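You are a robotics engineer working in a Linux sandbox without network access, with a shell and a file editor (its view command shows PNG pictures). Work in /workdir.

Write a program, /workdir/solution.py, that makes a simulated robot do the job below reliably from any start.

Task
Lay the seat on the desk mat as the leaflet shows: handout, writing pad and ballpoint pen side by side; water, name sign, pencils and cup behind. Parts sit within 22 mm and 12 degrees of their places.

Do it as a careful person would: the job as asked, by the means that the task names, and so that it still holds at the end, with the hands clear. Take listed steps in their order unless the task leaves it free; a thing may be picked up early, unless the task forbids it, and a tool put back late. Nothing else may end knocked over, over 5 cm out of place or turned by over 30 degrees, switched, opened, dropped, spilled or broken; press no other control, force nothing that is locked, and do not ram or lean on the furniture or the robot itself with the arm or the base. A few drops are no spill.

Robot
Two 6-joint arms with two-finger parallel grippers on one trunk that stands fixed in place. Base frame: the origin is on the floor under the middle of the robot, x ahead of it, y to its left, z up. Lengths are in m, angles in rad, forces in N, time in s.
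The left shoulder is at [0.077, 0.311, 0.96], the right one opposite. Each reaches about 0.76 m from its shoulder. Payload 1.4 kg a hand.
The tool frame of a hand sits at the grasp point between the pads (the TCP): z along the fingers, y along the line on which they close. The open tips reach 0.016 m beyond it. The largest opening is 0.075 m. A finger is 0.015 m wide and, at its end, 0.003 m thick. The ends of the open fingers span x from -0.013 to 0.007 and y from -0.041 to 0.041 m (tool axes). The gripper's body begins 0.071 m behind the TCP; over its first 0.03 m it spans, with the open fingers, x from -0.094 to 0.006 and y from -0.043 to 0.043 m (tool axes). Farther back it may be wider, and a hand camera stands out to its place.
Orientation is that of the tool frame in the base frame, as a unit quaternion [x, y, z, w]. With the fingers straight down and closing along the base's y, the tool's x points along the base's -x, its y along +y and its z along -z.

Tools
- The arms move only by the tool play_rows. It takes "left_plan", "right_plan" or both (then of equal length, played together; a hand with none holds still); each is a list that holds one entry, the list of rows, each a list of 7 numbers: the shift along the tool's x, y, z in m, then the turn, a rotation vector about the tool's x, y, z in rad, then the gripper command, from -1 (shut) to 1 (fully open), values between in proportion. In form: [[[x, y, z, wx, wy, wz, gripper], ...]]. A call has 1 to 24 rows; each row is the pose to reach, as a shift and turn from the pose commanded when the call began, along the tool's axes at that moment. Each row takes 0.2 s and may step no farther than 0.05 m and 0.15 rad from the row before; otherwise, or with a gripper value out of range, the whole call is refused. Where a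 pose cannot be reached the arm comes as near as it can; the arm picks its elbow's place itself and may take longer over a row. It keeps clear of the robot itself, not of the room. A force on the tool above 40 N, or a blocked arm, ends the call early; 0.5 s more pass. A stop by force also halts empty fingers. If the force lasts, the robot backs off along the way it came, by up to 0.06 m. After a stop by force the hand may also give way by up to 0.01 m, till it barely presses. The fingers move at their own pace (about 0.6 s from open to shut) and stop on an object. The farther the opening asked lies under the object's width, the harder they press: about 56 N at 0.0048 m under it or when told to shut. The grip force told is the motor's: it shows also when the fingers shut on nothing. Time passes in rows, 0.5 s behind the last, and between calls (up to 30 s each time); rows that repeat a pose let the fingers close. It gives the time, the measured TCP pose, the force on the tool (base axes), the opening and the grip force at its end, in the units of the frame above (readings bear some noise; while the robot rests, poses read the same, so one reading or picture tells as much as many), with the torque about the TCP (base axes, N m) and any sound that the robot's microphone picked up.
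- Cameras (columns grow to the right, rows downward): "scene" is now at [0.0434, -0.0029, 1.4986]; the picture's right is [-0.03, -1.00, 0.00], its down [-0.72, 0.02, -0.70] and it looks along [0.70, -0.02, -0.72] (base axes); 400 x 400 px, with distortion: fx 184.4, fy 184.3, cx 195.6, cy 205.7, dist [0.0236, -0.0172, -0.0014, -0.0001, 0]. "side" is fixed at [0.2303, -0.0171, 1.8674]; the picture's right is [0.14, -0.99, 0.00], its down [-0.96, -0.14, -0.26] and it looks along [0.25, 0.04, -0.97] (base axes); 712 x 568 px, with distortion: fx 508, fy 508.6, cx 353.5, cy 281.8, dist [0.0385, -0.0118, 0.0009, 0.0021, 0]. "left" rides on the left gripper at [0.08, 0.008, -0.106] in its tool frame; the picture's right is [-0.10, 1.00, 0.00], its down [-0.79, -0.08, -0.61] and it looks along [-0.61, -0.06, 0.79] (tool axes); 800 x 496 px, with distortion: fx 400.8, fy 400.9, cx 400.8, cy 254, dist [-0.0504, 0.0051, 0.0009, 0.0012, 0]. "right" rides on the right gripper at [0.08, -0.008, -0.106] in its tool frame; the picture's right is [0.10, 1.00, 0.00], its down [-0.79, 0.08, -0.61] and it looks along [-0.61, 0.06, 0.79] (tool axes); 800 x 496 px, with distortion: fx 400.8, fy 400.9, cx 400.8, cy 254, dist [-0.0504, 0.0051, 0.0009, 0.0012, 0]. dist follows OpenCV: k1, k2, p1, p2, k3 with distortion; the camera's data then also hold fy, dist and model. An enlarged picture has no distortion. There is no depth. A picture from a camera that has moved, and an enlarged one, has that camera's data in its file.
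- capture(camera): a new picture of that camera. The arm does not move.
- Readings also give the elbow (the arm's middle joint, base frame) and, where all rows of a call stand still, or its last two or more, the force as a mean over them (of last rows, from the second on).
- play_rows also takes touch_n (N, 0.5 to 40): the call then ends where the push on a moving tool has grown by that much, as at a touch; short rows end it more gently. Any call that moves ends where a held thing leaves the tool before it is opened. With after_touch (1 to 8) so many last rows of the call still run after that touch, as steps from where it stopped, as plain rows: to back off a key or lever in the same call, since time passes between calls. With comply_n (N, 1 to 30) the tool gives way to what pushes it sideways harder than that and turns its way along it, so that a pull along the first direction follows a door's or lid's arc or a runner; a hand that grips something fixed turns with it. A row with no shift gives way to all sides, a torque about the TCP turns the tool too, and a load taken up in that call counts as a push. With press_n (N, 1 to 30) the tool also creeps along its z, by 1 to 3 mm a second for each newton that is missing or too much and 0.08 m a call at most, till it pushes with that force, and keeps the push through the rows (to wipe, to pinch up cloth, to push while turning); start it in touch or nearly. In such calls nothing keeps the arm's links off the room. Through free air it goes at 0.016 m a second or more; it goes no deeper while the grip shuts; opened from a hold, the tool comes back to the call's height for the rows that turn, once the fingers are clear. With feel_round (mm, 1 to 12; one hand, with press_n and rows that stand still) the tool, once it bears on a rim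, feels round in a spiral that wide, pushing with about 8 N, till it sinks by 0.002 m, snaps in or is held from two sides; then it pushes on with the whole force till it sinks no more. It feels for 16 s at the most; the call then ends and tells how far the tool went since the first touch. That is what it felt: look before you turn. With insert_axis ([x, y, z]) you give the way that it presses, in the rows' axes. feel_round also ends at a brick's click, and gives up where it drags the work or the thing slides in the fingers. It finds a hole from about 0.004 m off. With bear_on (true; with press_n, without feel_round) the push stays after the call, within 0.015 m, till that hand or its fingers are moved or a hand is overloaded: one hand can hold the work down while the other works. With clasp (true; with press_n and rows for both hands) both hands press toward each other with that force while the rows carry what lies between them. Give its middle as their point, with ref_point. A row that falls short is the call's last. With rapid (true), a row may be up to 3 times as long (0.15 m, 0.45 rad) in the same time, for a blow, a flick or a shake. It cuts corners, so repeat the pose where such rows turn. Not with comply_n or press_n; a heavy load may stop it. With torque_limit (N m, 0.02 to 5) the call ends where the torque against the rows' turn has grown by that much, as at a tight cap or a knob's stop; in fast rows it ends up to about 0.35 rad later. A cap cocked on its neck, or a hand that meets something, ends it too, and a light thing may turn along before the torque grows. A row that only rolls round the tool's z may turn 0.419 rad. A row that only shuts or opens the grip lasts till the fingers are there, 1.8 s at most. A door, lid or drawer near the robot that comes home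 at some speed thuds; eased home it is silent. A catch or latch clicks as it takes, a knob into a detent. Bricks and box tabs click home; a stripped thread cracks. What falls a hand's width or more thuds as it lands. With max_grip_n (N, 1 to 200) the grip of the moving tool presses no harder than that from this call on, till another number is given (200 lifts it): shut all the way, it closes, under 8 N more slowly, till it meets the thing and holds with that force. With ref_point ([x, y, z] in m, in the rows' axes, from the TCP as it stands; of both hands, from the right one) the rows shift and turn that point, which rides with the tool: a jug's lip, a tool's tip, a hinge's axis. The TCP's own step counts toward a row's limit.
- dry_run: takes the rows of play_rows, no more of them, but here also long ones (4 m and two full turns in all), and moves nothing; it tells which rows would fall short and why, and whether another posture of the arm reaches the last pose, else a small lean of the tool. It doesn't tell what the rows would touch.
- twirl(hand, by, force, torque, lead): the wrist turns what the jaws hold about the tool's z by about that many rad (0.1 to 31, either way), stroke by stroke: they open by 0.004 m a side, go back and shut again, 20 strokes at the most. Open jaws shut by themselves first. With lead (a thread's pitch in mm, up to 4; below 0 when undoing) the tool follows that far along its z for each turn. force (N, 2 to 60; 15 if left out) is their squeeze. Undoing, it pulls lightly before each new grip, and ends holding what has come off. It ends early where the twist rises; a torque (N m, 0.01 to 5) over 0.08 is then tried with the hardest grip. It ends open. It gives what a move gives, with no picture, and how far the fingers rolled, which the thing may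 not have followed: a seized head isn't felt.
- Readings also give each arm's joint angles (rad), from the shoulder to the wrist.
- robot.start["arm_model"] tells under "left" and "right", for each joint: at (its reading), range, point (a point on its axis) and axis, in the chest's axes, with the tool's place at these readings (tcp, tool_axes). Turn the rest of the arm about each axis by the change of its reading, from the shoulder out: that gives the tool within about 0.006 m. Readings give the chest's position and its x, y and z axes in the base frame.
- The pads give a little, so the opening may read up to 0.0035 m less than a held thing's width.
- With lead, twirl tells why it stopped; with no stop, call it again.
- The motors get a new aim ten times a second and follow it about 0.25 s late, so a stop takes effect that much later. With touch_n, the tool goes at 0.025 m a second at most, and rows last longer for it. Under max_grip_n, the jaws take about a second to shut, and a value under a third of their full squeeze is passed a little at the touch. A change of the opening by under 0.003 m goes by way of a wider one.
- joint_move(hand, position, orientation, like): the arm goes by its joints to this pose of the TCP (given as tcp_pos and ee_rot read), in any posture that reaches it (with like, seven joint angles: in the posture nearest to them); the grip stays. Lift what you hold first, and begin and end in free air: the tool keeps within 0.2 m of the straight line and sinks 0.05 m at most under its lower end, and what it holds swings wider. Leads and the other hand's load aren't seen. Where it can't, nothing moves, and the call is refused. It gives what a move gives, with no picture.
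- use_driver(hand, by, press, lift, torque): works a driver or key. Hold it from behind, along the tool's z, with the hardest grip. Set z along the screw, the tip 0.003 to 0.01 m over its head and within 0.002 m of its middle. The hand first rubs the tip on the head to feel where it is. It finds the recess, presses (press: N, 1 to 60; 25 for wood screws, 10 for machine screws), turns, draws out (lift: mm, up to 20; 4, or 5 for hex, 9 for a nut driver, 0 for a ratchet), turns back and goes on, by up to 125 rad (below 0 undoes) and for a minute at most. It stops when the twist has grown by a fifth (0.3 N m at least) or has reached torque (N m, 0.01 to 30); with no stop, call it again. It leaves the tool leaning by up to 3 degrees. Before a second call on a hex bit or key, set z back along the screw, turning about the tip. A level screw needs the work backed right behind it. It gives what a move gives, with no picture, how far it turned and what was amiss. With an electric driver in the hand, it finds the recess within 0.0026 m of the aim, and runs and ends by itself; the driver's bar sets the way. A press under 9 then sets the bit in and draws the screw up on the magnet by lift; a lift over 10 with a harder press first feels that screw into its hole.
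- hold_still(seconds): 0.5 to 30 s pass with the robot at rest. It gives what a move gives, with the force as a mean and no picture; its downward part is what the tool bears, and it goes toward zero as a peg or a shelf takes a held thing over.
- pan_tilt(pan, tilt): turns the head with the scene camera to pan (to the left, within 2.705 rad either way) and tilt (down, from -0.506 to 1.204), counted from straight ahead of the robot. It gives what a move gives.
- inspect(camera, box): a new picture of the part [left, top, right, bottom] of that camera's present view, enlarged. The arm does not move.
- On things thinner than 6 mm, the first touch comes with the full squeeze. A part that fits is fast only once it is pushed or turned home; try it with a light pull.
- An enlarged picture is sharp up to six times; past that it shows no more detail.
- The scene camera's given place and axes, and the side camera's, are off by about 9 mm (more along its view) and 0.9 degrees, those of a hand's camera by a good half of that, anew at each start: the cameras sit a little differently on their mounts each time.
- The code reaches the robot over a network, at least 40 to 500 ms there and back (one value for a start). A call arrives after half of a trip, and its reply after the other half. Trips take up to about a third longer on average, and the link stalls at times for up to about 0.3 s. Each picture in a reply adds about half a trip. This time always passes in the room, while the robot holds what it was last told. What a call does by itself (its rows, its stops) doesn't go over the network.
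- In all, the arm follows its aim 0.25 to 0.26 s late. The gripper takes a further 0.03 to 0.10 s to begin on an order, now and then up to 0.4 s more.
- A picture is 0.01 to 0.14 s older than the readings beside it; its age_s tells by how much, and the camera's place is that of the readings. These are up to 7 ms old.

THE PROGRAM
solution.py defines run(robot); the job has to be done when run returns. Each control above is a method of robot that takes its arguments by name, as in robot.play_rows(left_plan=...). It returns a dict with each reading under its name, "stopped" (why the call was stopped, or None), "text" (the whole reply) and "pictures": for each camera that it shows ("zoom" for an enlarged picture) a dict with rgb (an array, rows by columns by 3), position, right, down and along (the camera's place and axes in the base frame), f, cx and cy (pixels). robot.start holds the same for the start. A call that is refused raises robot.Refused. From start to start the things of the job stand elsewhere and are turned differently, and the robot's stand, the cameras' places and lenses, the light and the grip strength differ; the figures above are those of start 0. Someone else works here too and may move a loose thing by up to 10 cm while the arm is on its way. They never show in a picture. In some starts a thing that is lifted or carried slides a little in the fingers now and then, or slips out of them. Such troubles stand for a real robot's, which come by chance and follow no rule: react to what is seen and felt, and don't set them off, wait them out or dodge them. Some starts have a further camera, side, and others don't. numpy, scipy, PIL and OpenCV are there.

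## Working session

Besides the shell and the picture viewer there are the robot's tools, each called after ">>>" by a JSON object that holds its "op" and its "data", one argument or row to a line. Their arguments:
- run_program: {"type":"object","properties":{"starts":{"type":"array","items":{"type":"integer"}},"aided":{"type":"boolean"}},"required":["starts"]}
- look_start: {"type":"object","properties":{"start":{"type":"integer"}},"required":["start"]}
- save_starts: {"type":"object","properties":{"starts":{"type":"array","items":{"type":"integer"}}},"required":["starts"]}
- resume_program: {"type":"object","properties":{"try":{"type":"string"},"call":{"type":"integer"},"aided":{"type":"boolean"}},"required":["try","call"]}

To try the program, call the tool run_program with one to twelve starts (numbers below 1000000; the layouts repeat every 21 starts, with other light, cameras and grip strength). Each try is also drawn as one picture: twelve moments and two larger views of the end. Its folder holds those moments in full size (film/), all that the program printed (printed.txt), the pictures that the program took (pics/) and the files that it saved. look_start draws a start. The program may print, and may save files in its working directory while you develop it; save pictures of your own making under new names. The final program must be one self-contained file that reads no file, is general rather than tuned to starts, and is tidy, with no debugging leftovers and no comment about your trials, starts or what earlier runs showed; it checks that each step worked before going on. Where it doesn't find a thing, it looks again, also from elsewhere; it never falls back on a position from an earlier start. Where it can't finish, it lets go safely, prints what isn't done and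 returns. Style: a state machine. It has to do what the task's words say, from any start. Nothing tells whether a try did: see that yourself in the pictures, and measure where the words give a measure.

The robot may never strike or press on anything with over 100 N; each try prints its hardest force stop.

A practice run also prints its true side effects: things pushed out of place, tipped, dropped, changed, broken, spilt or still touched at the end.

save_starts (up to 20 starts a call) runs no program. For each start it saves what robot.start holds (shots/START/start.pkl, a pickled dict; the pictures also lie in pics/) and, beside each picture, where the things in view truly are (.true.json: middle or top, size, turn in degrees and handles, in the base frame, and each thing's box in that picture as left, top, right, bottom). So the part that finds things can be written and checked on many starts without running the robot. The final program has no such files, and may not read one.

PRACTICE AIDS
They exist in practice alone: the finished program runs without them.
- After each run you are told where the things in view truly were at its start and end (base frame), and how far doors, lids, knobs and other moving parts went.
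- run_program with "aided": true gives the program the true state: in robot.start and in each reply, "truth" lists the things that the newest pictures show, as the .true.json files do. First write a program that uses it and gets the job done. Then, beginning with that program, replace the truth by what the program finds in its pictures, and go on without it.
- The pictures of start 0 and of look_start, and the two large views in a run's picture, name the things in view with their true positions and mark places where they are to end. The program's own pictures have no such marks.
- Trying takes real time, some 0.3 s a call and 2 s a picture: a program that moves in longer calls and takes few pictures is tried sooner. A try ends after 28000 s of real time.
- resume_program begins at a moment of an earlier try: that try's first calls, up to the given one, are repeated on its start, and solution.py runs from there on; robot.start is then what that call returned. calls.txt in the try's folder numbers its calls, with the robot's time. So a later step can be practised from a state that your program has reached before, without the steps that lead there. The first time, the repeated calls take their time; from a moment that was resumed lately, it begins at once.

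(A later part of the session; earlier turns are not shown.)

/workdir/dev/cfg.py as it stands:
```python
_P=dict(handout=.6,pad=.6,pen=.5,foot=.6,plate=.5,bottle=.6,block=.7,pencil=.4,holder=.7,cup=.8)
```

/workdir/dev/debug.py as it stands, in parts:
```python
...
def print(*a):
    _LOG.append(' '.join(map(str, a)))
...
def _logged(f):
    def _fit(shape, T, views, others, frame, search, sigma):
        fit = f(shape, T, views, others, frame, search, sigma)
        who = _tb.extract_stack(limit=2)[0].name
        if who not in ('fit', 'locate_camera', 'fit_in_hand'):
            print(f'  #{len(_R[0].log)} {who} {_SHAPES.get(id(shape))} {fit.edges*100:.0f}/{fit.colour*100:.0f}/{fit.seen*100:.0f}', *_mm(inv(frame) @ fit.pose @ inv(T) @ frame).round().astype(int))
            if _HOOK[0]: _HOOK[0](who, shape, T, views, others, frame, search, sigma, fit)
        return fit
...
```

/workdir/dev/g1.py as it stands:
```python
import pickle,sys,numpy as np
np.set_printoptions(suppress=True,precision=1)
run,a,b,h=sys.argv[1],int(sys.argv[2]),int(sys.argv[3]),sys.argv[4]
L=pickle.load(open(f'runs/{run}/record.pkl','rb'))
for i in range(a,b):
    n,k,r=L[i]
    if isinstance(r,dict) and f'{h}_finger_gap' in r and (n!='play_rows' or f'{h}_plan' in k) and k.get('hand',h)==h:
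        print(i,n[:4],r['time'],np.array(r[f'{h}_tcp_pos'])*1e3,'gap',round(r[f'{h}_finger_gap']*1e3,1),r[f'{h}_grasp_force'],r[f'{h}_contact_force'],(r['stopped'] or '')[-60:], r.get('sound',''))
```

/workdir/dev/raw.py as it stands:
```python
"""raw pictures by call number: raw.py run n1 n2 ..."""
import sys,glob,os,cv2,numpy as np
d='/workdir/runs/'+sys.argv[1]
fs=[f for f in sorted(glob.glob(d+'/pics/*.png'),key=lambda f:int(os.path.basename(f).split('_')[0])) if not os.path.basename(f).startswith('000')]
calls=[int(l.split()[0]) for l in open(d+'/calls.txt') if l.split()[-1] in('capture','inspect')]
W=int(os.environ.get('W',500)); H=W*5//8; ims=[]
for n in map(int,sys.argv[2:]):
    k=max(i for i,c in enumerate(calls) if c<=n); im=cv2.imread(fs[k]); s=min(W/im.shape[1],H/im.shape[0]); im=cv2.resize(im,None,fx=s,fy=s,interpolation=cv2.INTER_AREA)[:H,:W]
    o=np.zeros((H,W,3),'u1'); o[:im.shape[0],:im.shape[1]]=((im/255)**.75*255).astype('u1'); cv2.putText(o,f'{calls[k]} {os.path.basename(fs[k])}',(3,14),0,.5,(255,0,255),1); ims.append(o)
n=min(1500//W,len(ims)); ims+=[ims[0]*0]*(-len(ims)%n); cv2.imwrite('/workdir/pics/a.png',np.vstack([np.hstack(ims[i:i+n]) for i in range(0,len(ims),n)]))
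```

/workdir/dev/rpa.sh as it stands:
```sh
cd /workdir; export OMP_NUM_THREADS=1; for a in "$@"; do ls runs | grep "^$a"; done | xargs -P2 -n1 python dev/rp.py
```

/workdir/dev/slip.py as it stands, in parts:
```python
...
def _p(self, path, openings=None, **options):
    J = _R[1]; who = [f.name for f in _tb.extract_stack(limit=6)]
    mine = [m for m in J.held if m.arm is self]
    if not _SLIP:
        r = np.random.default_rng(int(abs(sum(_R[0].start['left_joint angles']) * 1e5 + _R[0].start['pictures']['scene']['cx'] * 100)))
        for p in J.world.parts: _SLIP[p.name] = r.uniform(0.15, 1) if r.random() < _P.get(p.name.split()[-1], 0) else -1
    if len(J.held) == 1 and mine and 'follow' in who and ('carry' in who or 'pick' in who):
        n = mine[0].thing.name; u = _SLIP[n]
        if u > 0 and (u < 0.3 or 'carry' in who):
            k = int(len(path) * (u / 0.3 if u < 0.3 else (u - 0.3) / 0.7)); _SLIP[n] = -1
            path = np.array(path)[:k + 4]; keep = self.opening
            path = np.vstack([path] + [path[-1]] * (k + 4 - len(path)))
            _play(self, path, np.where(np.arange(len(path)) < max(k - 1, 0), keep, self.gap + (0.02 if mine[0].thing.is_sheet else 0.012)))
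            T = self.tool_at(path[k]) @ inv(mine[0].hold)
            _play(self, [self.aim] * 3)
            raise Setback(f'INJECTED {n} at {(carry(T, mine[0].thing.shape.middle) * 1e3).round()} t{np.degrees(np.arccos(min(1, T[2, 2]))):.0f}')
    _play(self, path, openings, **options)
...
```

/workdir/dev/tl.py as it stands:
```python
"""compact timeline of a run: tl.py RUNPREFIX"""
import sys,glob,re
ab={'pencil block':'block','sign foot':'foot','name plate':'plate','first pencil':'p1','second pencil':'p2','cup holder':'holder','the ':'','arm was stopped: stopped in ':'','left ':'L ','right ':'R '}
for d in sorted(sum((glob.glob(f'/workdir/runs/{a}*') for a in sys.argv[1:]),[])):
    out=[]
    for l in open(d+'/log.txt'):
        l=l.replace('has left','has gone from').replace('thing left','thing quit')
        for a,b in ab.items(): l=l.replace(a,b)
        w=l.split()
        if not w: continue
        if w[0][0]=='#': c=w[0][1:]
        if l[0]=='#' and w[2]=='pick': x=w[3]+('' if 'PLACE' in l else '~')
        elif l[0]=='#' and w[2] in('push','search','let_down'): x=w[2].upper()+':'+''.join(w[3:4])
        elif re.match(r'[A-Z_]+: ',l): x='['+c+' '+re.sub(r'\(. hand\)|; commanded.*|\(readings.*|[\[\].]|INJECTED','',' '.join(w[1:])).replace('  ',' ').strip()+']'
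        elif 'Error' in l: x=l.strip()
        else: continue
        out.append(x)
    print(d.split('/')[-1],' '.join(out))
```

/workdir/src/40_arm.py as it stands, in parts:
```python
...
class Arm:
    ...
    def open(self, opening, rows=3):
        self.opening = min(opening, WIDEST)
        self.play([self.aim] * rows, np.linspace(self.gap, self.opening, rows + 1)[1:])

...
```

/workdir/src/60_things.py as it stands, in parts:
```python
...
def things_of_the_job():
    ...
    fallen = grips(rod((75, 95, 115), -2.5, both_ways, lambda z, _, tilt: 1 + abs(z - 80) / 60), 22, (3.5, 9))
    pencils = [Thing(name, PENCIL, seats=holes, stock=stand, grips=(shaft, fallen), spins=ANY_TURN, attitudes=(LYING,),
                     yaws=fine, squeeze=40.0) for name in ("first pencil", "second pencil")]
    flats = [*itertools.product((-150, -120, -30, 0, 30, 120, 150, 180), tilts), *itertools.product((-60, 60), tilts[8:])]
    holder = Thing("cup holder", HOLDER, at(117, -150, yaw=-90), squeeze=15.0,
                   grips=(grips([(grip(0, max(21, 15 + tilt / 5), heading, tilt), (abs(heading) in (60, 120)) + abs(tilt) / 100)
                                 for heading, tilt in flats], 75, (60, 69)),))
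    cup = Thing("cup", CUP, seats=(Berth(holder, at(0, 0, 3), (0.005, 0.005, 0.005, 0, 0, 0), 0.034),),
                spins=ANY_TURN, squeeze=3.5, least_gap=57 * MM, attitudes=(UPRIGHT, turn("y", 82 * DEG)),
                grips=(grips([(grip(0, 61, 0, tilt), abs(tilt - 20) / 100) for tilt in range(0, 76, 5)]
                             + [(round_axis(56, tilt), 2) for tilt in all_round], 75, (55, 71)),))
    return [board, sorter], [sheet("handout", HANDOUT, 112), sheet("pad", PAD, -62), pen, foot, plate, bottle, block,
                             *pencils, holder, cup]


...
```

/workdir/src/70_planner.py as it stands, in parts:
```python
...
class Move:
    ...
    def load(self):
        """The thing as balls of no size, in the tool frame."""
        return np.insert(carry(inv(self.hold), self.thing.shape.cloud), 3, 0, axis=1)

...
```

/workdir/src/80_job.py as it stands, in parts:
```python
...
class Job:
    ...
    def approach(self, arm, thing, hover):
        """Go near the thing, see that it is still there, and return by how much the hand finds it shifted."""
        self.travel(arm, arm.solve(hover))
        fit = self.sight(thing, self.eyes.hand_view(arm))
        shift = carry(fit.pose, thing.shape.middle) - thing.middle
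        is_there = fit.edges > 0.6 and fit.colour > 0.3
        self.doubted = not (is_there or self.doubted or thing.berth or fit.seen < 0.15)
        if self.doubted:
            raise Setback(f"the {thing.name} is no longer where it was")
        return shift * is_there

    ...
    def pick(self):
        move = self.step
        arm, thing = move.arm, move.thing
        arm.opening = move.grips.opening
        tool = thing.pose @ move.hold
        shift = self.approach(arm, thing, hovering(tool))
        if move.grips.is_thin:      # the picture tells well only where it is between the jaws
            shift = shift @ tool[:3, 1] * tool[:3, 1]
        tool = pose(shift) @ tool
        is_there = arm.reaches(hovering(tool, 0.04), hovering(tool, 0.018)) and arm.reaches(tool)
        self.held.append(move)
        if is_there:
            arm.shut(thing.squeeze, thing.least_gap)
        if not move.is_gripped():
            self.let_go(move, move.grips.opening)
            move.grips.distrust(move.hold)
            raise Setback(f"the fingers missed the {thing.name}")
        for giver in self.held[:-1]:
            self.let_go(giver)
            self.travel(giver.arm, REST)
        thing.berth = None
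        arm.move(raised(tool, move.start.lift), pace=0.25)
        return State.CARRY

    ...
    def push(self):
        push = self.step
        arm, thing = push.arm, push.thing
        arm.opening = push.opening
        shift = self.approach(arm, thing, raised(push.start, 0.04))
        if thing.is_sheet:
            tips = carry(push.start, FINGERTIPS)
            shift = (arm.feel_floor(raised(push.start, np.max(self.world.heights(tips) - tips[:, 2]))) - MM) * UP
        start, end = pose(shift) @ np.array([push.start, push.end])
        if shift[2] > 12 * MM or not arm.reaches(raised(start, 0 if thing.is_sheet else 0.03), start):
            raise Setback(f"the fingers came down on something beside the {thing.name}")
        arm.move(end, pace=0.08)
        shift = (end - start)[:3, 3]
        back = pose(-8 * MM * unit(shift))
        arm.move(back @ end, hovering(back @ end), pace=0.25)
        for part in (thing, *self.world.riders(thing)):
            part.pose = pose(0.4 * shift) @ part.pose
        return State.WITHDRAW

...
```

```bash
cd /workdir && for r in 008 009 010 011 012 013 014 015 016 017 018 019 020; do python dev/tl.py $r 2>/dev/null; done | grep -o -E "^[0-9]+_start[0-9]+|[a-z0-9]+~? \[[0-9]+ [LR] row [0-9]+ : held|[a-z0-9]+~? \[[0-9]+ [a-z]+ has (gone|turned)" | tr '\n' ' ' | sed -E 's/([0-9]{3}_start)/\n\1/g; s/ [LR] row [0-9]+ : held/]/g' | grep "\["
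```

```text
014_start44 handout [159] 
014_start52 handout [135] cup [601 cup has gone 
015_start64 cup~ [366] 
015_start69 bottle~ [328] cup [1117] cup [1214] 
015_start71 handout [165] 
016_start100 foot~ [107] bottle [321] block~ [383 block has turned 
016_start98 cup [763] 
017_start108 cup [828] 
017_start114 cup [831] 
018_start128 block [407] block [432] 
019_start132 foot~ [105] 
019_start136 handout [125] 
019_start137 handout [129] 
019_start139 holder~ [212] 
020_start150 cup [523] 
```

```bash
cd /workdir && for f in runs/01[4-9]*/log.txt runs/020*/log.txt; do awk -v f=$(echo $f | sed 's/runs.0//; s/_start/_/; s/.log.txt//') '/ pick cup (left|right)/{s=f" "substr($5,1,1)" "$6; n=0} s&&/carry gap/{s=s" "$5} s&&/^[A-Z_]+: /{print s,"!!",$1,substr($0,30,45); s=""} s&&/ choose /{printf "%s; ", s > "/tmp/ok.txt"; close("/tmp/ok.txt"); system("cat /tmp/ok.txt >> /tmp/ok_all.txt"); s=""}' $f; done; cat /tmp/ok_all.txt | tr ';' '\n' | sed -E 's/.*t([0-9]+) /\1:/' | sort -n | tr '\n' ' '; rm /tmp/ok_all.txt; python dev/g1.py 020_start150 517 525 left
```

```text
14_51 r h60t52>h2t56 60.9 !! INSERT: seen over the cup holder
14_52 l h60t70>h-14t70 61.9 !! CARRY: ingers
15_64 r h88t56>h-15t55 61.5 !! SET_DOWN: topped: stopped in row 6 (right hand): the he
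15_69 r h45t43>h26t40 60.5 !! INSERT: pped: stopped in row 12 (right hand): the hel
15_69 r h-30t30>h25t35 61.4 !! INSERT: pped: stopped in row 2 (right hand): the held
16_98 r h-15t45>h44t45 !! PICK: ed: stopped in row 1 (right hand): the held t
17_106 r h102t68>h-15t70 !! PICK:  327.   74.] t10
17_108 l h15t20>h-30t20 57.3 !! CARRY: 120.  74.] t0
17_108 r h45t45>h43t45 !! PICK: ed: stopped in row 2 (right hand): the held t
17_110 r h60t70>h63t70 !! PICK: 06.  68.] t0
17_114 r h60t50>h15t50 61.3 !! CARRY: ped: stopped in row 21 (right hand): the held
19_139 r h60t45>h33t45 !! PICK: ere it was
20_150 l h-45t70>h-12t70 61.6 !! CARRY: ed: stopped in row 16 (left hand): the held t
20_152 l h0t20>h-15t20 !! PICK: ere it was
  10:60.3 20:57.3 20:58.6 20:58.7 20:58.9 20:59.1 20:59.1 20:59.4 20:59.4 20:59.7 20:60.0 20:61.3 20:61.6 20:61.7 20:61.9 25:62.0 30:57.6 30:60.1 35:59.1 35:59.3 35:59.5 35:60.3 35:61.7 40:59.4 40:61.5 40:61.7 40:62.1 43:58.9 45:57.7 45:58.5 45:58.6 45:59.2 45:62.2 45:62.3 50:58.2 50:58.2 50:58.7 50:60.0 50:60.5 50:60.8 50:61.7 53:59.0 54:62.2 55:59.0 55:59.0 55:59.1 55:60.4 60:58.3 60:60.1 60:60.7 60:61.7 60:61.8 60:62.0 60:62.2 65:58.4 65:58.6 65:58.9 65:61.0 65:61.7 66:57.3 66:58.4 70:57.0 70:58.2 70:58.4 70:58.6 70:58.6 70:58.9 70:59.1 70:59.1 70:59.5 70:61.3 70:61.7 70:61.9 517 play 761.7 [370.9 399.7 843.6] gap 74.7 0.0 [0.5, 2.2, -0.7]  
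518 play 763.9 [379.9 390.7 831.2] gap 74.7 0.0 [-0.5, 1.9, 2.2]  
519 play 765.3 [380.4 391.1 831. ] gap 63.2 11.1 [-0.9, -0.7, 3.9]  
520 play 766.3 [380.4 390.8 830.9] gap 61.6 2.5 [-1.6, -1.4, 2.7]  
521 play 767.4 [380.4 390.8 830.9] gap 61.6 2.4 [-0.3, -1.6, 2.6]  
522 play 769.0 [380.  390.5 859.4] gap 61.6 2.2 [1.5, -1.4, -2.0]  
523 play 774.0 [ 591.2  180.6 1032.6] gap 56.7 6.4 [1.2, -1.1, -1.0] ng left the tool; the commanded pose is now the measured one 
524 hold 775.1 [ 590.9  180.2 1032.7] gap 57.0 0.1 [-6.2, 1.1, -1.6]  
```

```bash
cd /workdir && cat > dev/g8.py <<'E'
import glob,pickle
for d in sorted(glob.glob('runs/019*')+glob.glob('runs/020*')+['runs/016_start98','runs/017_start108']):
    R=pickle.load(open(d+'/record.pkl','rb')); o=''
    for i,(n,k,r) in enumerate(R):
        if 3<k.get('max_grip_n',0)<12:
            h='left' if 'left_plan' in k else 'right'; f=lambda r:f"{r[h+'_finger_gap']*1e3:.1f}/{r[h+'_grasp_force']} "
            o+=f(r)
            if 'max_grip_n' not in R[i+1][1]: o+='> '+f(R[i+1][2])+f(R[i+2][2])+f(R[i+3][2])+'| '
    print(d[14:],o)
E
python dev/g8.py
```

```text
98 61.7/3.0 58.7/4.8 58.7/4.4 > 58.7/4.9 58.7/5.3 58.7/4.8 | 65.0/13.9 61.7/2.8 61.7/2.5 > 61.7/3.0 61.7/2.3 61.7/1.9 | 61.7/3.5 57.2/4.3 57.3/4.8 > 57.3/4.4 57.3/5.4 57.3/5.1 | 62.8/3.0 59.4/3.3 59.4/3.9 > 59.4/4.0 59.4/2.7 59.4/3.7 | 61.5/3.0 58.6/18.7 60.0/0.1 > 57.6/4.0 57.6/4.1 57.6/4.7 | 
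108 61.1/2.2 57.3/4.7 57.3/4.7 > 57.3/5.0 69.7/0.1 57.8/0.0 | 58.2/11.4 57.3/5.5 > 57.3/5.1 57.3/4.9 57.3/5.8 | 
124 62.7/2.7 59.1/3.6 59.1/3.3 > 59.1/4.1 59.1/3.8 59.2/3.9 | 62.7/2.1 59.1/4.1 59.1/4.0 > 59.1/4.3 59.1/4.2 59.2/4.6 | 
132 62.4/4.8 61.7/2.7 > 61.7/2.7 61.7/2.4 61.7/2.3 | 
134 62.5/1.9 58.6/3.5 58.6/3.5 > 58.6/4.1 58.6/3.8 58.6/3.9 | 
135 61.2/3.9 60.8/2.7 > 60.8/2.8 60.8/2.5 60.8/2.6 | 
136 64.9/13.6 61.9/2.5 61.9/3.3 > 61.9/2.7 61.9/2.7 61.9/2.2 | 
137 61.2/2.6 61.7/2.3 > 61.7/2.6 61.7/2.8 61.7/2.2 | 
138 62.8/8.5 61.8/2.7 > 61.8/2.6 61.8/2.8 61.8/3.0 | 
139 62.8/3.0 58.7/4.6 58.7/4.6 > 58.7/4.6 61.0/2.6 61.0/3.0 | 
140 62.6/2.3 58.4/4.9 58.4/4.3 > 58.4/5.2 58.4/5.0 58.4/4.5 | 
141 62.5/2.3 59.0/4.8 59.0/4.3 > 59.0/5.1 58.6/3.6 58.6/3.9 | 
142 62.7/2.8 59.0/4.0 59.0/4.3 > 59.0/4.4 59.0/4.3 59.0/4.0 | 
143 62.1/2.0 58.8/3.8 58.9/3.9 > 58.9/4.1 58.9/3.7 58.9/3.6 | 
144 63.0/2.8 58.9/4.1 58.9/3.8 > 58.9/4.3 58.9/3.9 58.9/3.8 | 
145 63.1/2.7 59.7/3.9 59.7/4.3 > 59.7/3.6 59.7/4.2 59.7/4.0 | 63.6/1.8 60.1/3.6 60.1/3.8 > 60.1/3.3 60.1/3.8 60.1/3.8 | 
147 63.0/7.4 61.7/2.9 61.7/2.2 > 61.7/2.5 61.7/1.8 61.7/2.6 | 
148 63.6/1.6 60.1/3.2 60.1/2.5 > 60.1/3.0 60.1/2.7 60.1/2.6 | 
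149 62.0/3.1 61.9/2.5 > 62.0/2.1 62.0/2.6 62.0/2.8 | 
150 63.2/11.1 61.6/2.5 61.6/2.4 > 61.6/2.2 56.7/6.4 57.0/0.1 | 
151 62.9/2.0 59.3/4.3 59.3/3.8 > 59.3/4.5 59.3/3.9 59.3/4.0 | 
152 63.2/1.4 59.5/3.2 59.5/3.7 > 59.4/3.4 59.4/3.6 59.4/3.4 | 62.3/3.1 62.3/2.4 > 62.3/2.4 62.3/2.1 62.3/2.3 | 58.0/6.2 57.7/4.4 > 57.7/3.9 57.7/4.7 57.7/4.2 | 
153 62.6/2.0 59.1/3.4 59.1/4.0 > 59.1/3.3 59.1/3.6 59.1/3.4 | 63.1/10.0 61.7/2.6 61.7/3.0 > 61.7/2.3 61.7/2.5 61.7/2.5 | 
154 62.5/2.8 58.2/4.8 58.2/4.6 > 58.2/4.4 58.2/4.6 58.2/4.5 | 
155 62.5/2.0 58.2/4.5 58.2/4.4 > 58.2/4.5 58.2/4.2 58.2/4.1 | 
156 62.7/9.8 60.0/2.4 60.0/3.2 > 60.0/2.6 60.0/2.9 60.0/2.2 | 
```

```bash
cd /workdir && sed -i 's/squeeze=3.5, least_gap=57 \* MM/squeeze=5.5, least_gap=57.5 * MM/' src/60_things.py && echo '_P=dict(handout=1,pad=0,pen=0,foot=0,plate=0,bottle=.7,block=0,pencil=.3,holder=0,cup=1)' > dev/cfg.py && sed -i 's/r.uniform(0.15, 1)/r.uniform(0.35, 1)/' dev/slip.py && sed -i "s/if who not in ('fit', 'locate_camera', 'fit_in_hand')/who = who.replace('<genexpr>', 'sight')\n        if who not in ('fit', 'locate_camera', 'fit_in_hand')/" dev/debug.py && sh dev/build.sh dev/slip.py dev/cfg.py
```

```text
(no output)
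```

>>> {"op": "run_program", "data": {
  "starts": [157,158,159,160,161,162,163,164]
}}

```text
start 157: the program ran to its end; ended at 1148 s after 767 calls; force stops 0; side effects: none; picture: runs/021_start157/film.png
truly, at the start (base frame, m): handout booklet middle [0.483, -0.181, 0.832], turned 96.0 degrees; blank writing pad middle [0.482, -0.226, 0.832], turned 98.0 degrees; ballpoint pen middle [0.623, 0.439, 0.77], turned 91.0 degrees; sign foot middle [0.721, 0.152, 0.764], turned 94.0 degrees; name plate middle [0.482, -0.271, 0.798], turned -1.0 degrees; sealed water bottle middle [0.742, -0.042, 0.818], turned 55.0 degrees; pencil block middle [0.433, -0.462, 0.767], turned 66.0 degrees; pencil middle [0.389, -0.33, 0.831], turned -91.0 degrees; pencil middle [0.425, -0.33, 0.831], turned -91.0 degrees; cup holder middle [0.404, 0.273, 0.771], turned 83.0 degrees; guest cup middle [0.419, 0.393, 0.793], turned -89.0 degrees; serving board middle [0.544, 0.396, 0.758], turned -89.0 degrees; paper sorter middle [0.482, -0.261, 0.771], turned -91.0 degrees
truly, at the end (base frame, m): handout booklet middle [0.518, 0.191, 0.755], turned -90.0 degrees; blank writing pad middle [0.518, 0.015, 0.756], turned -90.0 degrees; ballpoint pen middle [0.509, -0.1, 0.76], turned 90.0 degrees; sign foot middle [0.686, 0.134, 0.764], turned 93.0 degrees; name plate middle [0.686, 0.133, 0.801], turned 93.0 degrees; sealed water bottle middle [0.785, 0.187, 0.775], turned 16.0 degrees; pencil block middle [0.664, 0.001, 0.77], turned 89.0 degrees; pencil middle [0.665, 0.015, 0.832], turned -105.0 degrees; pencil middle [0.667, -0.01, 0.832], turned -103.0 degrees; cup holder middle [0.671, -0.093, 0.771], turned -90.0 degrees; guest cup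 middle [0.673, -0.079, 0.795], turned 165.0 degrees
truly, parts that move: head chair seat turns from 0 (shut) to 90 (open) degrees: 0 at the start, 0 to 0 on the way, 0 at the end
4 setbacks; Not done: bottle.

start 158: the program ran to its end; ended at 2487 s after 1504 calls; force stops 0; side effects: seat cup broken; picture: runs/021_start158/film.png
truly, at the start (base frame, m): handout booklet middle [0.448, -0.185, 0.832], turned 96.0 degrees; blank writing pad middle [0.448, -0.23, 0.832], turned 99.0 degrees; ballpoint pen middle [0.584, 0.421, 0.77], turned 90.0 degrees; sign foot middle [0.553, 0.336, 0.766], turned -105.0 degrees; name plate middle [0.448, -0.275, 0.798], turned 0.0 degrees; sealed water bottle middle [0.541, -0.46, 0.817], turned -68.0 degrees; pencil block middle [0.632, -0.122, 0.77], turned 44.0 degrees; pencil middle [0.356, -0.335, 0.831], turned -90.0 degrees; pencil middle [0.392, -0.335, 0.831], turned -90.0 degrees; cup holder middle [0.539, 0.091, 0.771], turned 148.0 degrees; guest cup middle [0.456, 0.403, 0.793], turned 66.0 degrees; desk mat middle [0.505, 0.075, 0.751], turned -90.0 degrees; paper sorter middle [0.448, -0.265, 0.771], turned -90.0 degrees; serving board middle [0.505, 0.38, 0.758], turned -90.0 degrees
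truly, at the end (base frame, m): handout booklet middle [0.466, 0.172, 0.755], turned -92.0 degrees; blank writing pad middle [0.468, 0.015, 0.756], turned -90.0 degrees; ballpoint pen middle [0.462, -0.095, 0.76], turned 90.0 degrees; sign foot middle [0.653, 0.134, 0.771], turned 92.0 degrees; name plate middle [0.69, 0.135, 0.768], turned 92.0 degrees; sealed water bottle middle [0.616, 0.253, 0.82], turned -52.0 degrees; pencil block middle [0.63, 0.002, 0.77], turned 90.0 degrees; pencil middle [0.63, 0.015, 0.832], turned 61.0 degrees; pencil middle [0.63, -0.012, 0.832], turned -94.0 degrees; cup holder middle [0.625, -0.085, 0.771], turned -91.0 degrees; guest cup middle [0.627, -0.072, 0.795], turned 33.0 degrees
truly, parts that move: head chair seat turns from 0 (shut) to 90 (open) degrees: 0 at the start, 0 to 0 on the way, 0 at the end
14 setbacks; Not done: sign foot.

start 159: the program ran to its end; ended at 3574 s after 2338 calls; force stops 0; side effects: none; picture: runs/021_start159/film.png
truly, at the start (base frame, m): handout booklet middle [0.398, -0.185, 0.832], turned 96.0 degrees; blank writing pad middle [0.398, -0.23, 0.832], turned 99.0 degrees; ballpoint pen middle [0.534, 0.421, 0.77], turned 90.0 degrees; sign foot middle [0.582, 0.274, 0.765], turned 103.0 degrees; name plate middle [0.398, -0.275, 0.798], turned 0.0 degrees; sealed water bottle middle [0.328, -0.43, 0.817], turned 58.0 degrees; pencil block middle [0.387, -0.15, 0.769], turned -1.0 degrees; pencil middle [0.306, -0.335, 0.831], turned -90.0 degrees; pencil middle [0.342, -0.335, 0.831], turned -90.0 degrees; cup holder middle [0.296, 0.246, 0.771], turned 161.0 degrees; guest cup middle [0.4, 0.394, 0.793], turned 139.0 degrees; desk mat middle [0.455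, 0.075, 0.751], turned -90.0 degrees; paper sorter middle [0.398, -0.265, 0.771], turned -90.0 degrees; serving board middle [0.455, 0.38, 0.758], turned -90.0 degrees
truly, at the end (base frame, m): handout booklet middle [0.359, -0.03, 0.755], turned -89.0 degrees; blank writing pad middle [0.397, -0.227, 0.832], turned 105.0 degrees; ballpoint pen middle [0.534, 0.421, 0.77], turned 90.0 degrees; sign foot middle [0.58, 0.131, 0.764], turned 90.0 degrees; name plate middle [0.397, -0.273, 0.798], turned -1.0 degrees; sealed water bottle middle [0.578, 0.251, 0.82], turned 101.0 degrees; pencil block middle [0.585, 0.005, 0.768], turned 90.0 degrees; pencil middle [0.639, -0.007, 0.757], turned -39.0 degrees; pencil middle [0.316, -0.344, 0.792], turned -157.0 degrees; cup holder middle [0.567, -0.09, 0.774], turned -87.0 degrees; guest cup middle [0.452, 0.28, 0.791], turned 120.0 degrees; serving board middle [0.455, 0.38, 0.758], turned -90.0 degrees
truly, parts that move: head chair seat turns from 0 (shut) to 90 (open) degrees: 0 at the start, 0 to 0 on the way, 0 at the end
25 setbacks; Not done: handout, pad, pen, name plate, first pencil, second pencil, cup.

start 160: the program ran to its end; ended at 1449 s after 948 calls; force stops 0; side effects: none; picture: runs/021_start160/film.png
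truly, at the start (base frame, m): handout booklet middle [0.398, -0.285, 0.832], turned 96.0 degrees; blank writing pad middle [0.398, -0.33, 0.832], turned 99.0 degrees; ballpoint pen middle [0.535, 0.348, 0.77], turned 98.0 degrees; sign foot middle [0.43, 0.071, 0.764], turned -106.0 degrees; name plate middle [0.398, -0.375, 0.798], turned 0.0 degrees; sealed water bottle middle [0.495, -0.507, 0.817], turned 180.0 degrees; pencil block middle [0.571, -0.23, 0.77], turned 48.0 degrees; pencil middle [0.306, -0.435, 0.831], turned -90.0 degrees; pencil middle [0.342, -0.435, 0.831], turned -90.0 degrees; cup holder middle [0.599, 0.092, 0.771], turned -65.0 degrees; guest cup middle [0.339, 0.278, 0.793], turned -82.0 degrees; serving board middle [0.463, 0.296, 0.758], turned -82.0 degrees; paper sorter middle [0.398, -0.365, 0.771], turned -90.0 degrees
truly, at the end (base frame, m): handout booklet middle [0.418, 0.093, 0.755], turned -90.0 degrees; blank writing pad middle [0.415, -0.085, 0.756], turned -90.0 degrees; ballpoint pen middle [0.414, -0.196, 0.76], turned 90.0 degrees; sign foot middle [0.584, 0.031, 0.764], turned -90.0 degrees; name plate middle [0.584, 0.031, 0.801], turned 90.0 degrees; sealed water bottle middle [0.573, 0.151, 0.82], turned 49.0 degrees; pencil block middle [0.572, -0.096, 0.77], turned 90.0 degrees; pencil middle [0.572, -0.11, 0.832], turned -106.0 degrees; pencil middle [0.568, -0.08, 0.832], turned -138.0 degrees; cup holder middle [0.574, -0.184, 0.771], turned -89.0 degrees; guest cup middle [0.575, -0.17, 0.795], turned 108.0 degrees; paper sorter middle [0.398, -0.365, 0.771], turned -90.0 degrees
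truly, parts that move: head chair seat turns from 0 (shut) to 90 (open) degrees: 0 at the start, 0 to 0 on the way, 0 at the end
11 setbacks; The seat is laid.

start 161: the program ran to its end; ended at 1440 s after 898 calls; force stops 2, the hardest at 45 N; side effects: seat water on the floor; picture: runs/021_start161/film.png
truly, at the start (base frame, m): handout booklet middle [0.453, -0.241, 0.832], turned 98.0 degrees; blank writing pad middle [0.455, -0.286, 0.832], turned 101.0 degrees; ballpoint pen middle [0.584, 0.371, 0.77], turned 90.0 degrees; sign foot middle [0.636, 0.284, 0.766], turned 76.0 degrees; name plate middle [0.457, -0.331, 0.798], turned 2.0 degrees; sealed water bottle middle [0.501, -0.148, 0.82], turned -142.0 degrees; pencil block middle [0.634, -0.199, 0.769], turned -76.0 degrees; pencil middle [0.367, -0.394, 0.831], turned -88.0 degrees; pencil middle [0.403, -0.393, 0.831], turned -88.0 degrees; cup holder middle [0.427, 0.222, 0.771], turned 172.0 degrees; guest cup middle [0.414, 0.318, 0.793], turned -84.0 degrees; serving board middle [0.505, 0.33, 0.758], turned -90.0 degrees; paper sorter middle [0.456, -0.321, 0.771], turned -88.0 degrees
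truly, at the end (base frame, m): handout booklet middle [0.531, -0.076, 0.755], turned -125.0 degrees; blank writing pad middle [0.463, -0.036, 0.76], turned -89.0 degrees; ballpoint pen middle [0.584, 0.371, 0.77], turned 90.0 degrees; sign foot middle [0.626, 0.081, 0.764], turned -90.0 degrees; name plate middle [0.626, 0.085, 0.801], turned 90.0 degrees; sealed water bottle middle [0.43, -0.484, 0.025], turned 151.0 degrees; pencil block middle [0.617, -0.047, 0.774], turned -91.0 degrees; pencil middle [0.616, -0.033, 0.836], turned -10.0 degrees; pencil middle [0.617, -0.06, 0.836], turned 132.0 degrees; cup holder middle [0.624, -0.135, 0.775], turned -92.0 degrees; guest cup middle [0.624, -0.122, 0.799], turned -74.0 degrees
truly, parts that move: head chair seat turns from 0 (shut) to 90 (open) degrees: 0 at the start, 0 to 0 on the way, 0 at the end
15 setbacks; Not done: handout, pen, bottle.

start 162: the program ran to its end; ended at 1894 s after 1123 calls; force stops 0; side effects: none; picture: runs/021_start162/film.png
truly, at the start (base frame, m): handout booklet middle [0.341, -0.307, 0.832], turned 103.0 degrees; blank writing pad middle [0.345, -0.352, 0.832], turned 103.0 degrees; ballpoint pen middle [0.51, 0.346, 0.77], turned 89.0 degrees; sign foot middle [0.297, 0.129, 0.764], turned 59.0 degrees; name plate middle [0.348, -0.397, 0.798], turned 5.0 degrees; sealed water bottle middle [0.444, -0.156, 0.82], turned -161.0 degrees; pencil block middle [0.248, -0.16, 0.77], turned 9.0 degrees; pencil middle [0.262, -0.465, 0.831], turned -85.0 degrees; pencil middle [0.298, -0.462, 0.831], turned -85.0 degrees; cup holder middle [0.445, 0.236, 0.772], turned 36.0 degrees; guest cup middle [0.305, 0.308, 0.793], turned -91.0 degrees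; paper sorter middle [0.347, -0.387, 0.771], turned -85.0 degrees; serving board middle [0.43, 0.306, 0.758], turned -91.0 degrees; desk mat middle [0.405, -0.025, 0.751], turned -90.0 degrees; chart handout middle [0.635, -0.386, 0.75], its own corners [[0.481, -0.289, 0.75], [0.492, -0.499, 0.75], [0.789, -0.483, 0.75], [0.778, -0.273, 0.75]], 100% lying open; chart handout middle [0.638, -0.393, 0.751], its own corners [[0.492, -0.284, 0.751], [0.487, -0.494, 0.751], [0.784, -0.502, 0.751], [0.789, -0.292, 0.751]], 100% lying open
truly, at the end (base frame, m): handout booklet middle [0.359, -0.267, 0.783], turned -85.0 degrees; blank writing pad middle [0.367, -0.086, 0.756], turned -90.0 degrees; ballpoint pen middle [0.51, 0.346, 0.77], turned 89.0 degrees; sign foot middle [0.525, 0.031, 0.764], turned 90.0 degrees; name plate middle [0.525, 0.032, 0.801], turned 90.0 degrees; sealed water bottle middle [0.521, 0.144, 0.82], turned -116.0 degrees; pencil block middle [0.527, -0.094, 0.77], turned -91.0 degrees; pencil middle [0.296, -0.499, 0.781], turned 175.0 degrees; pencil middle [0.527, -0.08, 0.832], turned -35.0 degrees; cup holder middle [0.526, -0.19, 0.771], turned -90.0 degrees; guest cup middle [0.526, -0.175, 0.795], turned -151.0 degrees; paper sorter middle [0.348, -0.387, 0.771], turned -85.0 degrees
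truly, parts that move: head chair seat turns from 0 (shut) to 90 (open) degrees: 0 at the start, 0 to 0 on the way, 0 at the end
12 setbacks; Not done: handout, pen, second pencil.

start 163: the program ran to its end; ended at 1154 s after 704 calls; force stops 0; side effects: none; picture: runs/021_start163/film.png
truly, at the start (base frame, m): handout booklet middle [0.391, -0.302, 0.832], turned 96.0 degrees; blank writing pad middle [0.391, -0.347, 0.832], turned 98.0 degrees; ballpoint pen middle [0.55, 0.346, 0.77], turned 87.0 degrees; sign foot middle [0.482, 0.123, 0.764], turned 39.0 degrees; name plate middle [0.39, -0.392, 0.798], turned -1.0 degrees; sealed water bottle middle [0.579, -0.115, 0.82], turned -82.0 degrees; pencil block middle [0.399, -0.565, 0.767], turned -36.0 degrees; pencil middle [0.298, -0.451, 0.831], turned -91.0 degrees; pencil middle [0.334, -0.452, 0.831], turned -91.0 degrees; cup holder middle [0.617, 0.159, 0.772], turned -147.0 degrees; guest cup middle [0.354, 0.302, 0.793], turned -146.0 degrees; serving board middle [0.469, 0.309, 0.758], turned -93.0 degrees; paper sorter middle [0.39, -0.382, 0.771], turned -91.0 degrees
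truly, at the end (base frame, m): handout booklet middle [0.41, 0.08, 0.755], turned -90.0 degrees; blank writing pad middle [0.417, -0.084, 0.756], turned -90.0 degrees; ballpoint pen middle [0.413, -0.199, 0.76], turned 90.0 degrees; sign foot middle [0.576, 0.032, 0.764], turned -89.0 degrees; name plate middle [0.576, 0.044, 0.801], turned 91.0 degrees; sealed water bottle middle [0.687, 0.15, 0.776], turned -87.0 degrees; pencil block middle [0.574, -0.097, 0.77], turned -89.0 degrees; pencil middle [0.574, -0.11, 0.832], turned -104.0 degrees; pencil middle [0.618, -0.068, 0.757], turned 59.0 degrees; cup holder middle [0.574, -0.184, 0.771], turned -91.0 degrees; guest cup middle [0.573, -0.171, 0.795], turned 168.0 degrees; paper sorter middle [0.39, -0.382, 0.771], turned -91.0 degrees
truly, parts that move: head chair seat turns from 0 (shut) to 90 (open) degrees: 0 at the start, 0 to 0 on the way, 0 at the end
4 setbacks; Not done: bottle, second pencil.

start 164: the program ran to its end; ended at 1122 s after 582 calls; force stops 0; side effects: none; picture: runs/021_start164/film.png
truly, at the start (base frame, m): handout booklet middle [0.448, -0.235, 0.832], turned 96.0 degrees; blank writing pad middle [0.448, -0.28, 0.832], turned 99.0 degrees; ballpoint pen middle [0.578, 0.376, 0.77], turned 93.0 degrees; sign foot middle [0.497, 0.168, 0.764], turned -155.0 degrees; name plate middle [0.448, -0.325, 0.798], turned 0.0 degrees; sealed water bottle middle [0.54, -0.195, 0.819], turned 109.0 degrees; pencil block middle [0.621, -0.356, 0.77], turned -63.0 degrees; pencil middle [0.356, -0.385, 0.831], turned -90.0 degrees; pencil middle [0.392, -0.385, 0.831], turned -90.0 degrees; cup holder middle [0.654, 0.174, 0.771], turned -121.0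 degrees; guest cup middle [0.363, 0.335, 0.793], turned -46.0 degrees; serving board middle [0.501, 0.331, 0.758], turned -87.0 degrees; paper sorter middle [0.448, -0.315, 0.771], turned -90.0 degrees
truly, at the end (base frame, m): handout booklet middle [0.677, -0.3, 0.775], turned -123.0 degrees; blank writing pad middle [0.467, -0.035, 0.756], turned -90.0 degrees; ballpoint pen middle [0.459, -0.152, 0.76], turned 90.0 degrees; sign foot middle [0.627, 0.083, 0.764], turned 90.0 degrees; name plate middle [0.626, 0.082, 0.801], turned 90.0 degrees; sealed water bottle middle [0.621, 0.202, 0.82], turned 140.0 degrees; pencil block middle [0.625, -0.358, 0.77], turned -64.0 degrees; pencil middle [0.354, -0.387, 0.831], turned -90.0 degrees; pencil middle [0.39, -0.387, 0.831], turned -90.0 degrees; cup holder middle [0.623, -0.138, 0.771], turned -93.0 degrees; guest cup middle [0.622, -0.124, 0.795], turned -79.0 degrees
truly, parts that move: head chair seat turns from 0 (shut) to 90 (open) degrees: 0 at the start, 0 to 0 on the way, 0 at the end
5 setbacks; Not done: handout, pencil block, first pencil, second pencil.
```

```bash
cd /workdir; python dev/tl.py 021 | sed 's/ is no longer where it was/ gone/g; s/fingers came down on something beside/blocked/g; s/fingers missed/missed/g; s/PUSH:handout/P/g' | cut -c1-1100; sed -i "s/for d in sorted(.*/for d in sorted(glob.glob('runs\/'+sys.argv[1]+'*')):/; s/import glob,pickle/import glob,pickle,sys/" dev/g8.py; python dev/g8.py 021; (sh dev/rpa.sh 021 > /dev/null 2>&1 &)
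```

```text
021_start157 [41 L hand's pictures of mat do not agree] holder~ handout [172 handout at -38 102 84 t29] pad pen PUSH:foot PUSH:foot foot plate~ plate PUSH:foot bottle [442 bottle at 187 188 183 t0] block block block p1 p2 holder cup [699 cup at -9 149 89 t5] cup
021_start158 [84 R hand's pictures of mat do not agree] holder~ handout [169 handout at -62 12 147 t43] P P pad pen foot plate~ plate PUSH:foot bottle~ [409 bottle at 100 -371 121 t0] bottle~ bottle [469 bottle has turned in fingers] block~ block p1 [620 p1 at -109 -334 165 t2] PUSH:p1 p1 p2 [724 p2 at 26 -279 140 t11] p2~ [823 p2 does not go into paper sorter] [934 p2 does not go into paper sorter] [1034 p2 does not go into paper sorter] [1145 p2 does not go into paper sorter] [1259 p2 does not go into paper sorter] [1286 p2 is not to be seen over paper sorter] p2 holder cup [1430 L row 4 : held thing quit tool] cup [1452 L row 1 : held thing quit tool]
021_start159 holder~ handout [128 handout at -45 -136 125 t68] P [149 handout gone] P P [202 handout gone] P foot bottle [363 bottle at 94 -342 214 t9] bottle~ bottle block p1 [469 p1 at 75 -215 321 t24] p1 [579 p1 does not go into block] [688 p1 does not go into block] [770 p1 does not go into block] [871 p1 does not go into block] [981 p1 does not go into block] [1090 p1 does not go into block] [1191 p1 does not go into block] [1301 p1 does not go into block] LET_DOWN: p2 [1425 p2 does not go into block] [1534 p2 does not go into block] [1648 p2 does not go into block] [1749 p2 does not go into block] [1841 p2 does not go into block] [1951 p2 does not go into block] [2060 p2 does not go into block] [2097 paper sorter gone] [2158 p2 has turned in fingers] LET_DOWN: block [2192 missed block] block [2225 block has turned in fingers] holder holder cup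 [2321 cup at 15 153 95 t0]
021_start160 foot~ handout [134 handout at -38 110 67 t25] pad pen holder~ foot plate bottle [329 bottle at 85 -415 132 t2] bottle bottle PUSH:foot block p1 p2 [509 p2 at 81 -60 179 t0] PUSH:p2 p2~ [553 missed p2] p2~ p2 holder cup [694 R row 2 : held thing quit tool] [715 cup at 120 -146 97 t0] SEARCH:pen pen~ [749 pen gone] SEARCH:pen PUSH:pen SEARCH:pen pen [807 pen gone] SEARCH:pen pen [840 missed pen] cup [867 cup gone] cup [888 R row 2 : held thing quit tool]
021_start161 holder~ handout [129 handout at 9 -119 252 t59] SEARCH:handout SEARCH:handout pad [184 R row 4 : force on tool passed its limit at 45 N] [201 R row 4 : force on tool passed its limit at 41 N] PUSH:pad bottle~ [260 bottle gone] bottle~ [278 missed bottle] bottle~ [302 bottle gone] bottle~ [320 missed bottle] bottle~ [344 bottle gone] bottle~ [364 missed bottle] bottle~ [390 bottle gone] bottle~ [411 missed bottle] bottle~ [442 bottle gone] PUSH:foot foot plate~ plate PUSH:foot block p1 p2 [681 p2 at 76 -284 175 t5] p2~ [701 p2 gone] p2~ p2 holder cup [835 a move of R arm was refused: rows must be a list of 1 to 24 entries]
021_start162 SEARCH:plate foot~ bottle~ [134 bottle at 56 -161 105 t2] bottle~ block~ handout [211 handout at -39 -155 154 t53] pad foot plate bottle block p1 p2 [501 p2 at 57 -85 139 t12] SEARCH:p2 p2 [564 block gone] [591 block gone] [619 block gone] [647 block gone] [747 p2 does not go into block] [776 block gone] [804 block gone] LET_DOWN: p1~ p1~ block p1 holder cup [1041 R row 2 : held thing quit tool] [1060 cup at 7 192 139 t0] cup
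021_start163 foot~ handout [137 handout at -33 -123 110 t52] P P P P pad pen foot plate~ plate holder~ bottle [431 bottle at 140 201 166 t9] block p1 p2 [556 p2 at 111 -53 135 t0] holder cup [638 cup at 23 200 141 t0] cup
021_start164 SEARCH:bottle foot~ handout [140 handout at 33 -259 372 t78] SEARCH:handout SEARCH:handout P SEARCH:handout pad pen foot holder~ plate~ plate PUSH:foot bottle [392 bottle at 128 179 106 t0] bottle SEARCH:block SEARCH:block holder cup [494 R row 2 : held thing quit tool] [513 cup at 14 113 105 t0] cup [535 R row 2 : held thing quit tool]
157 61.7/2.7 58.5/4.1 58.5/4.4 > 58.5/4.7 71.0/0.0 57.6/0.1 | 58.7/6.7 58.1/3.8 > 58.1/4.8 58.1/5.0 58.1/4.6 | 
158 59.5/3.5 59.5/3.5 > 59.2/2.9 57.9/0.1 57.9/0.0 | 57.8/7.5 58.5/8.5 > 57.7/3.6 57.7/3.1 57.7/3.3 | 
159 62.9/3.7 59.3/3.6 59.3/4.1 > 59.3/4.5 71.3/0.0 58.6/0.0 | 
160 61.8/10.0 60.8/0.0 > 58.7/4.4 58.7/3.8 58.7/3.9 | 58.8/3.3 57.2/1.9 > 57.4/2.4 57.4/2.5 57.4/2.3 | Traceback (most recent call last):
  File "/workdir/dev/g8.py", line 8, in <module>
    if 'max_grip_n' not in R[i+1][1]: o+='> '+f(R[i+1][2])+f(R[i+2][2])+f(R[i+3][2])+'| '
                                                           ~^^^^^^^^^^^
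  File "/workdir/dev/g8.py", line 6, in <lambda>
    h='left' if 'left_plan' in k else 'right'; f=lambda r:f"{r[h+'_finger_gap']*1e3:.1f}/{r[h+'_grasp_force']} "
                                                             ~^^^^^^^^^^^^^^^^^
TypeError: string indices must be integers, not 'str'
```

```bash
cd /workdir && tail -24 runs/021_start158/log.txt | cut -c1-170; python dev/g1.py 021_start158 1424 1432 left;  python dev/g1.py 021_start158 1446 1456 left; W=480 python dev/raw.py 021_start158 1424 1447 1490
```

```text
#1431 t2390 recover 
#1449 t2400 choose  off [-144.  438.   -1.] False
#1449 t2400 pick cup left h31t59>h-2t60 PLACE [-24. 290.   5.]>[ 121. -147.    6.]
  #1452 sight CUP 80/81/86 2 3 0 0 0 0
  #1452 sight CUP 83/80/86 2 3 2 0 0 0
PICK: the left arm was stopped: stopped in row 1 (left hand): the held thing left the tool; the commanded pose is now the measured one
#1456 t2420 recover 
#1473 t2427 redirect 
#1473 t2427 carry gap 57.7
#1474 t2440 insert 
  #1484 sight HOLDER 0/0/0 0 0 0 0 0 0
  #1484 sight HOLDER 0/0/0 0 0 0 0 0 0
  #1484 sight HOLDER 0/0/0 0 0 0 0 0 0
  #1484 sight HOLDER 0/0/0 0 0 0 0 0 0
  #1484 sight HOLDER 72/82/84 0 0 0 0 0 0
  #1484 sight HOLDER 84/81/84 0 3 -6 0 0 0
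  #1484 sight HOLDER 87/78/84 0 -3 0 0 0 0
  #1484 sight HOLDER 94/79/84 1 3 -11 0 0 0
  #1484 fit_held CUP 78/80/76 0 1 -4 1 -1 -1
   lag enter -1.1 -1.0 1.8
   lag enter -0.5 -1.5 1.2
   lag enter 0.4 -0.5 2.6
#1505 t2482 choose  off [4. 0. 1.] True
Not done: sign foot.
1425 play 2380.8 [438.3 408.6 848.6] gap 74.9 0.2 [-1.0, 1.5, 2.1]  
1426 play 2382.5 [448.9 406.4 835. ] gap 74.9 0.0 [-2.0, 1.2, 2.0]  
1427 play 2384.5 [448.9 406.8 835.4] gap 59.5 3.5 [-1.0, 0.3, -0.6]  
1428 play 2385.7 [448.9 406.8 835.4] gap 59.5 3.5 [-0.5, -0.1, 0.0]  
1429 play 2387.5 [449.7 406.4 864.4] gap 59.2 2.9 [-0.3, 0.0, -2.2]  
1430 play 2389.5 [465.3 383.3 864.3] gap 57.9 0.1 [2.9, 1.3, -0.9] ng left the tool; the commanded pose is now the measured one 
1431 hold 2390.8 [465.2 383.3 864.2] gap 57.9 0.0 [2.7, 1.0, 0.0]  
1449 play 2411.4 [452.5 346.2 871.5] gap 75.0 0.1 [-1.8, 1.8, 2.3]  
1450 hold 2412.6 [452.6 346.3 871.6] gap 75.0 0.0 [-0.4, 0.1, 0.8]  
1452 play 2415.4 [466.9 357.5 850. ] gap 75.0 0.1 [-3.2, 0.1, 2.7]  
1453 play 2417.3 [475.9 363.4 836.2] gap 75.0 0.0 [-2.9, -0.7, 2.3]  
1454 play 2419.4 [477.6 363.4 837.1] gap 57.8 7.5 [-0.2, -0.1, -0.6]  
1455 play 2420.5 [477.7 363.3 837. ] gap 58.5 8.5 [-0.1, 0.1, 0.4] ng left the tool; the commanded pose is now the measured one 
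```

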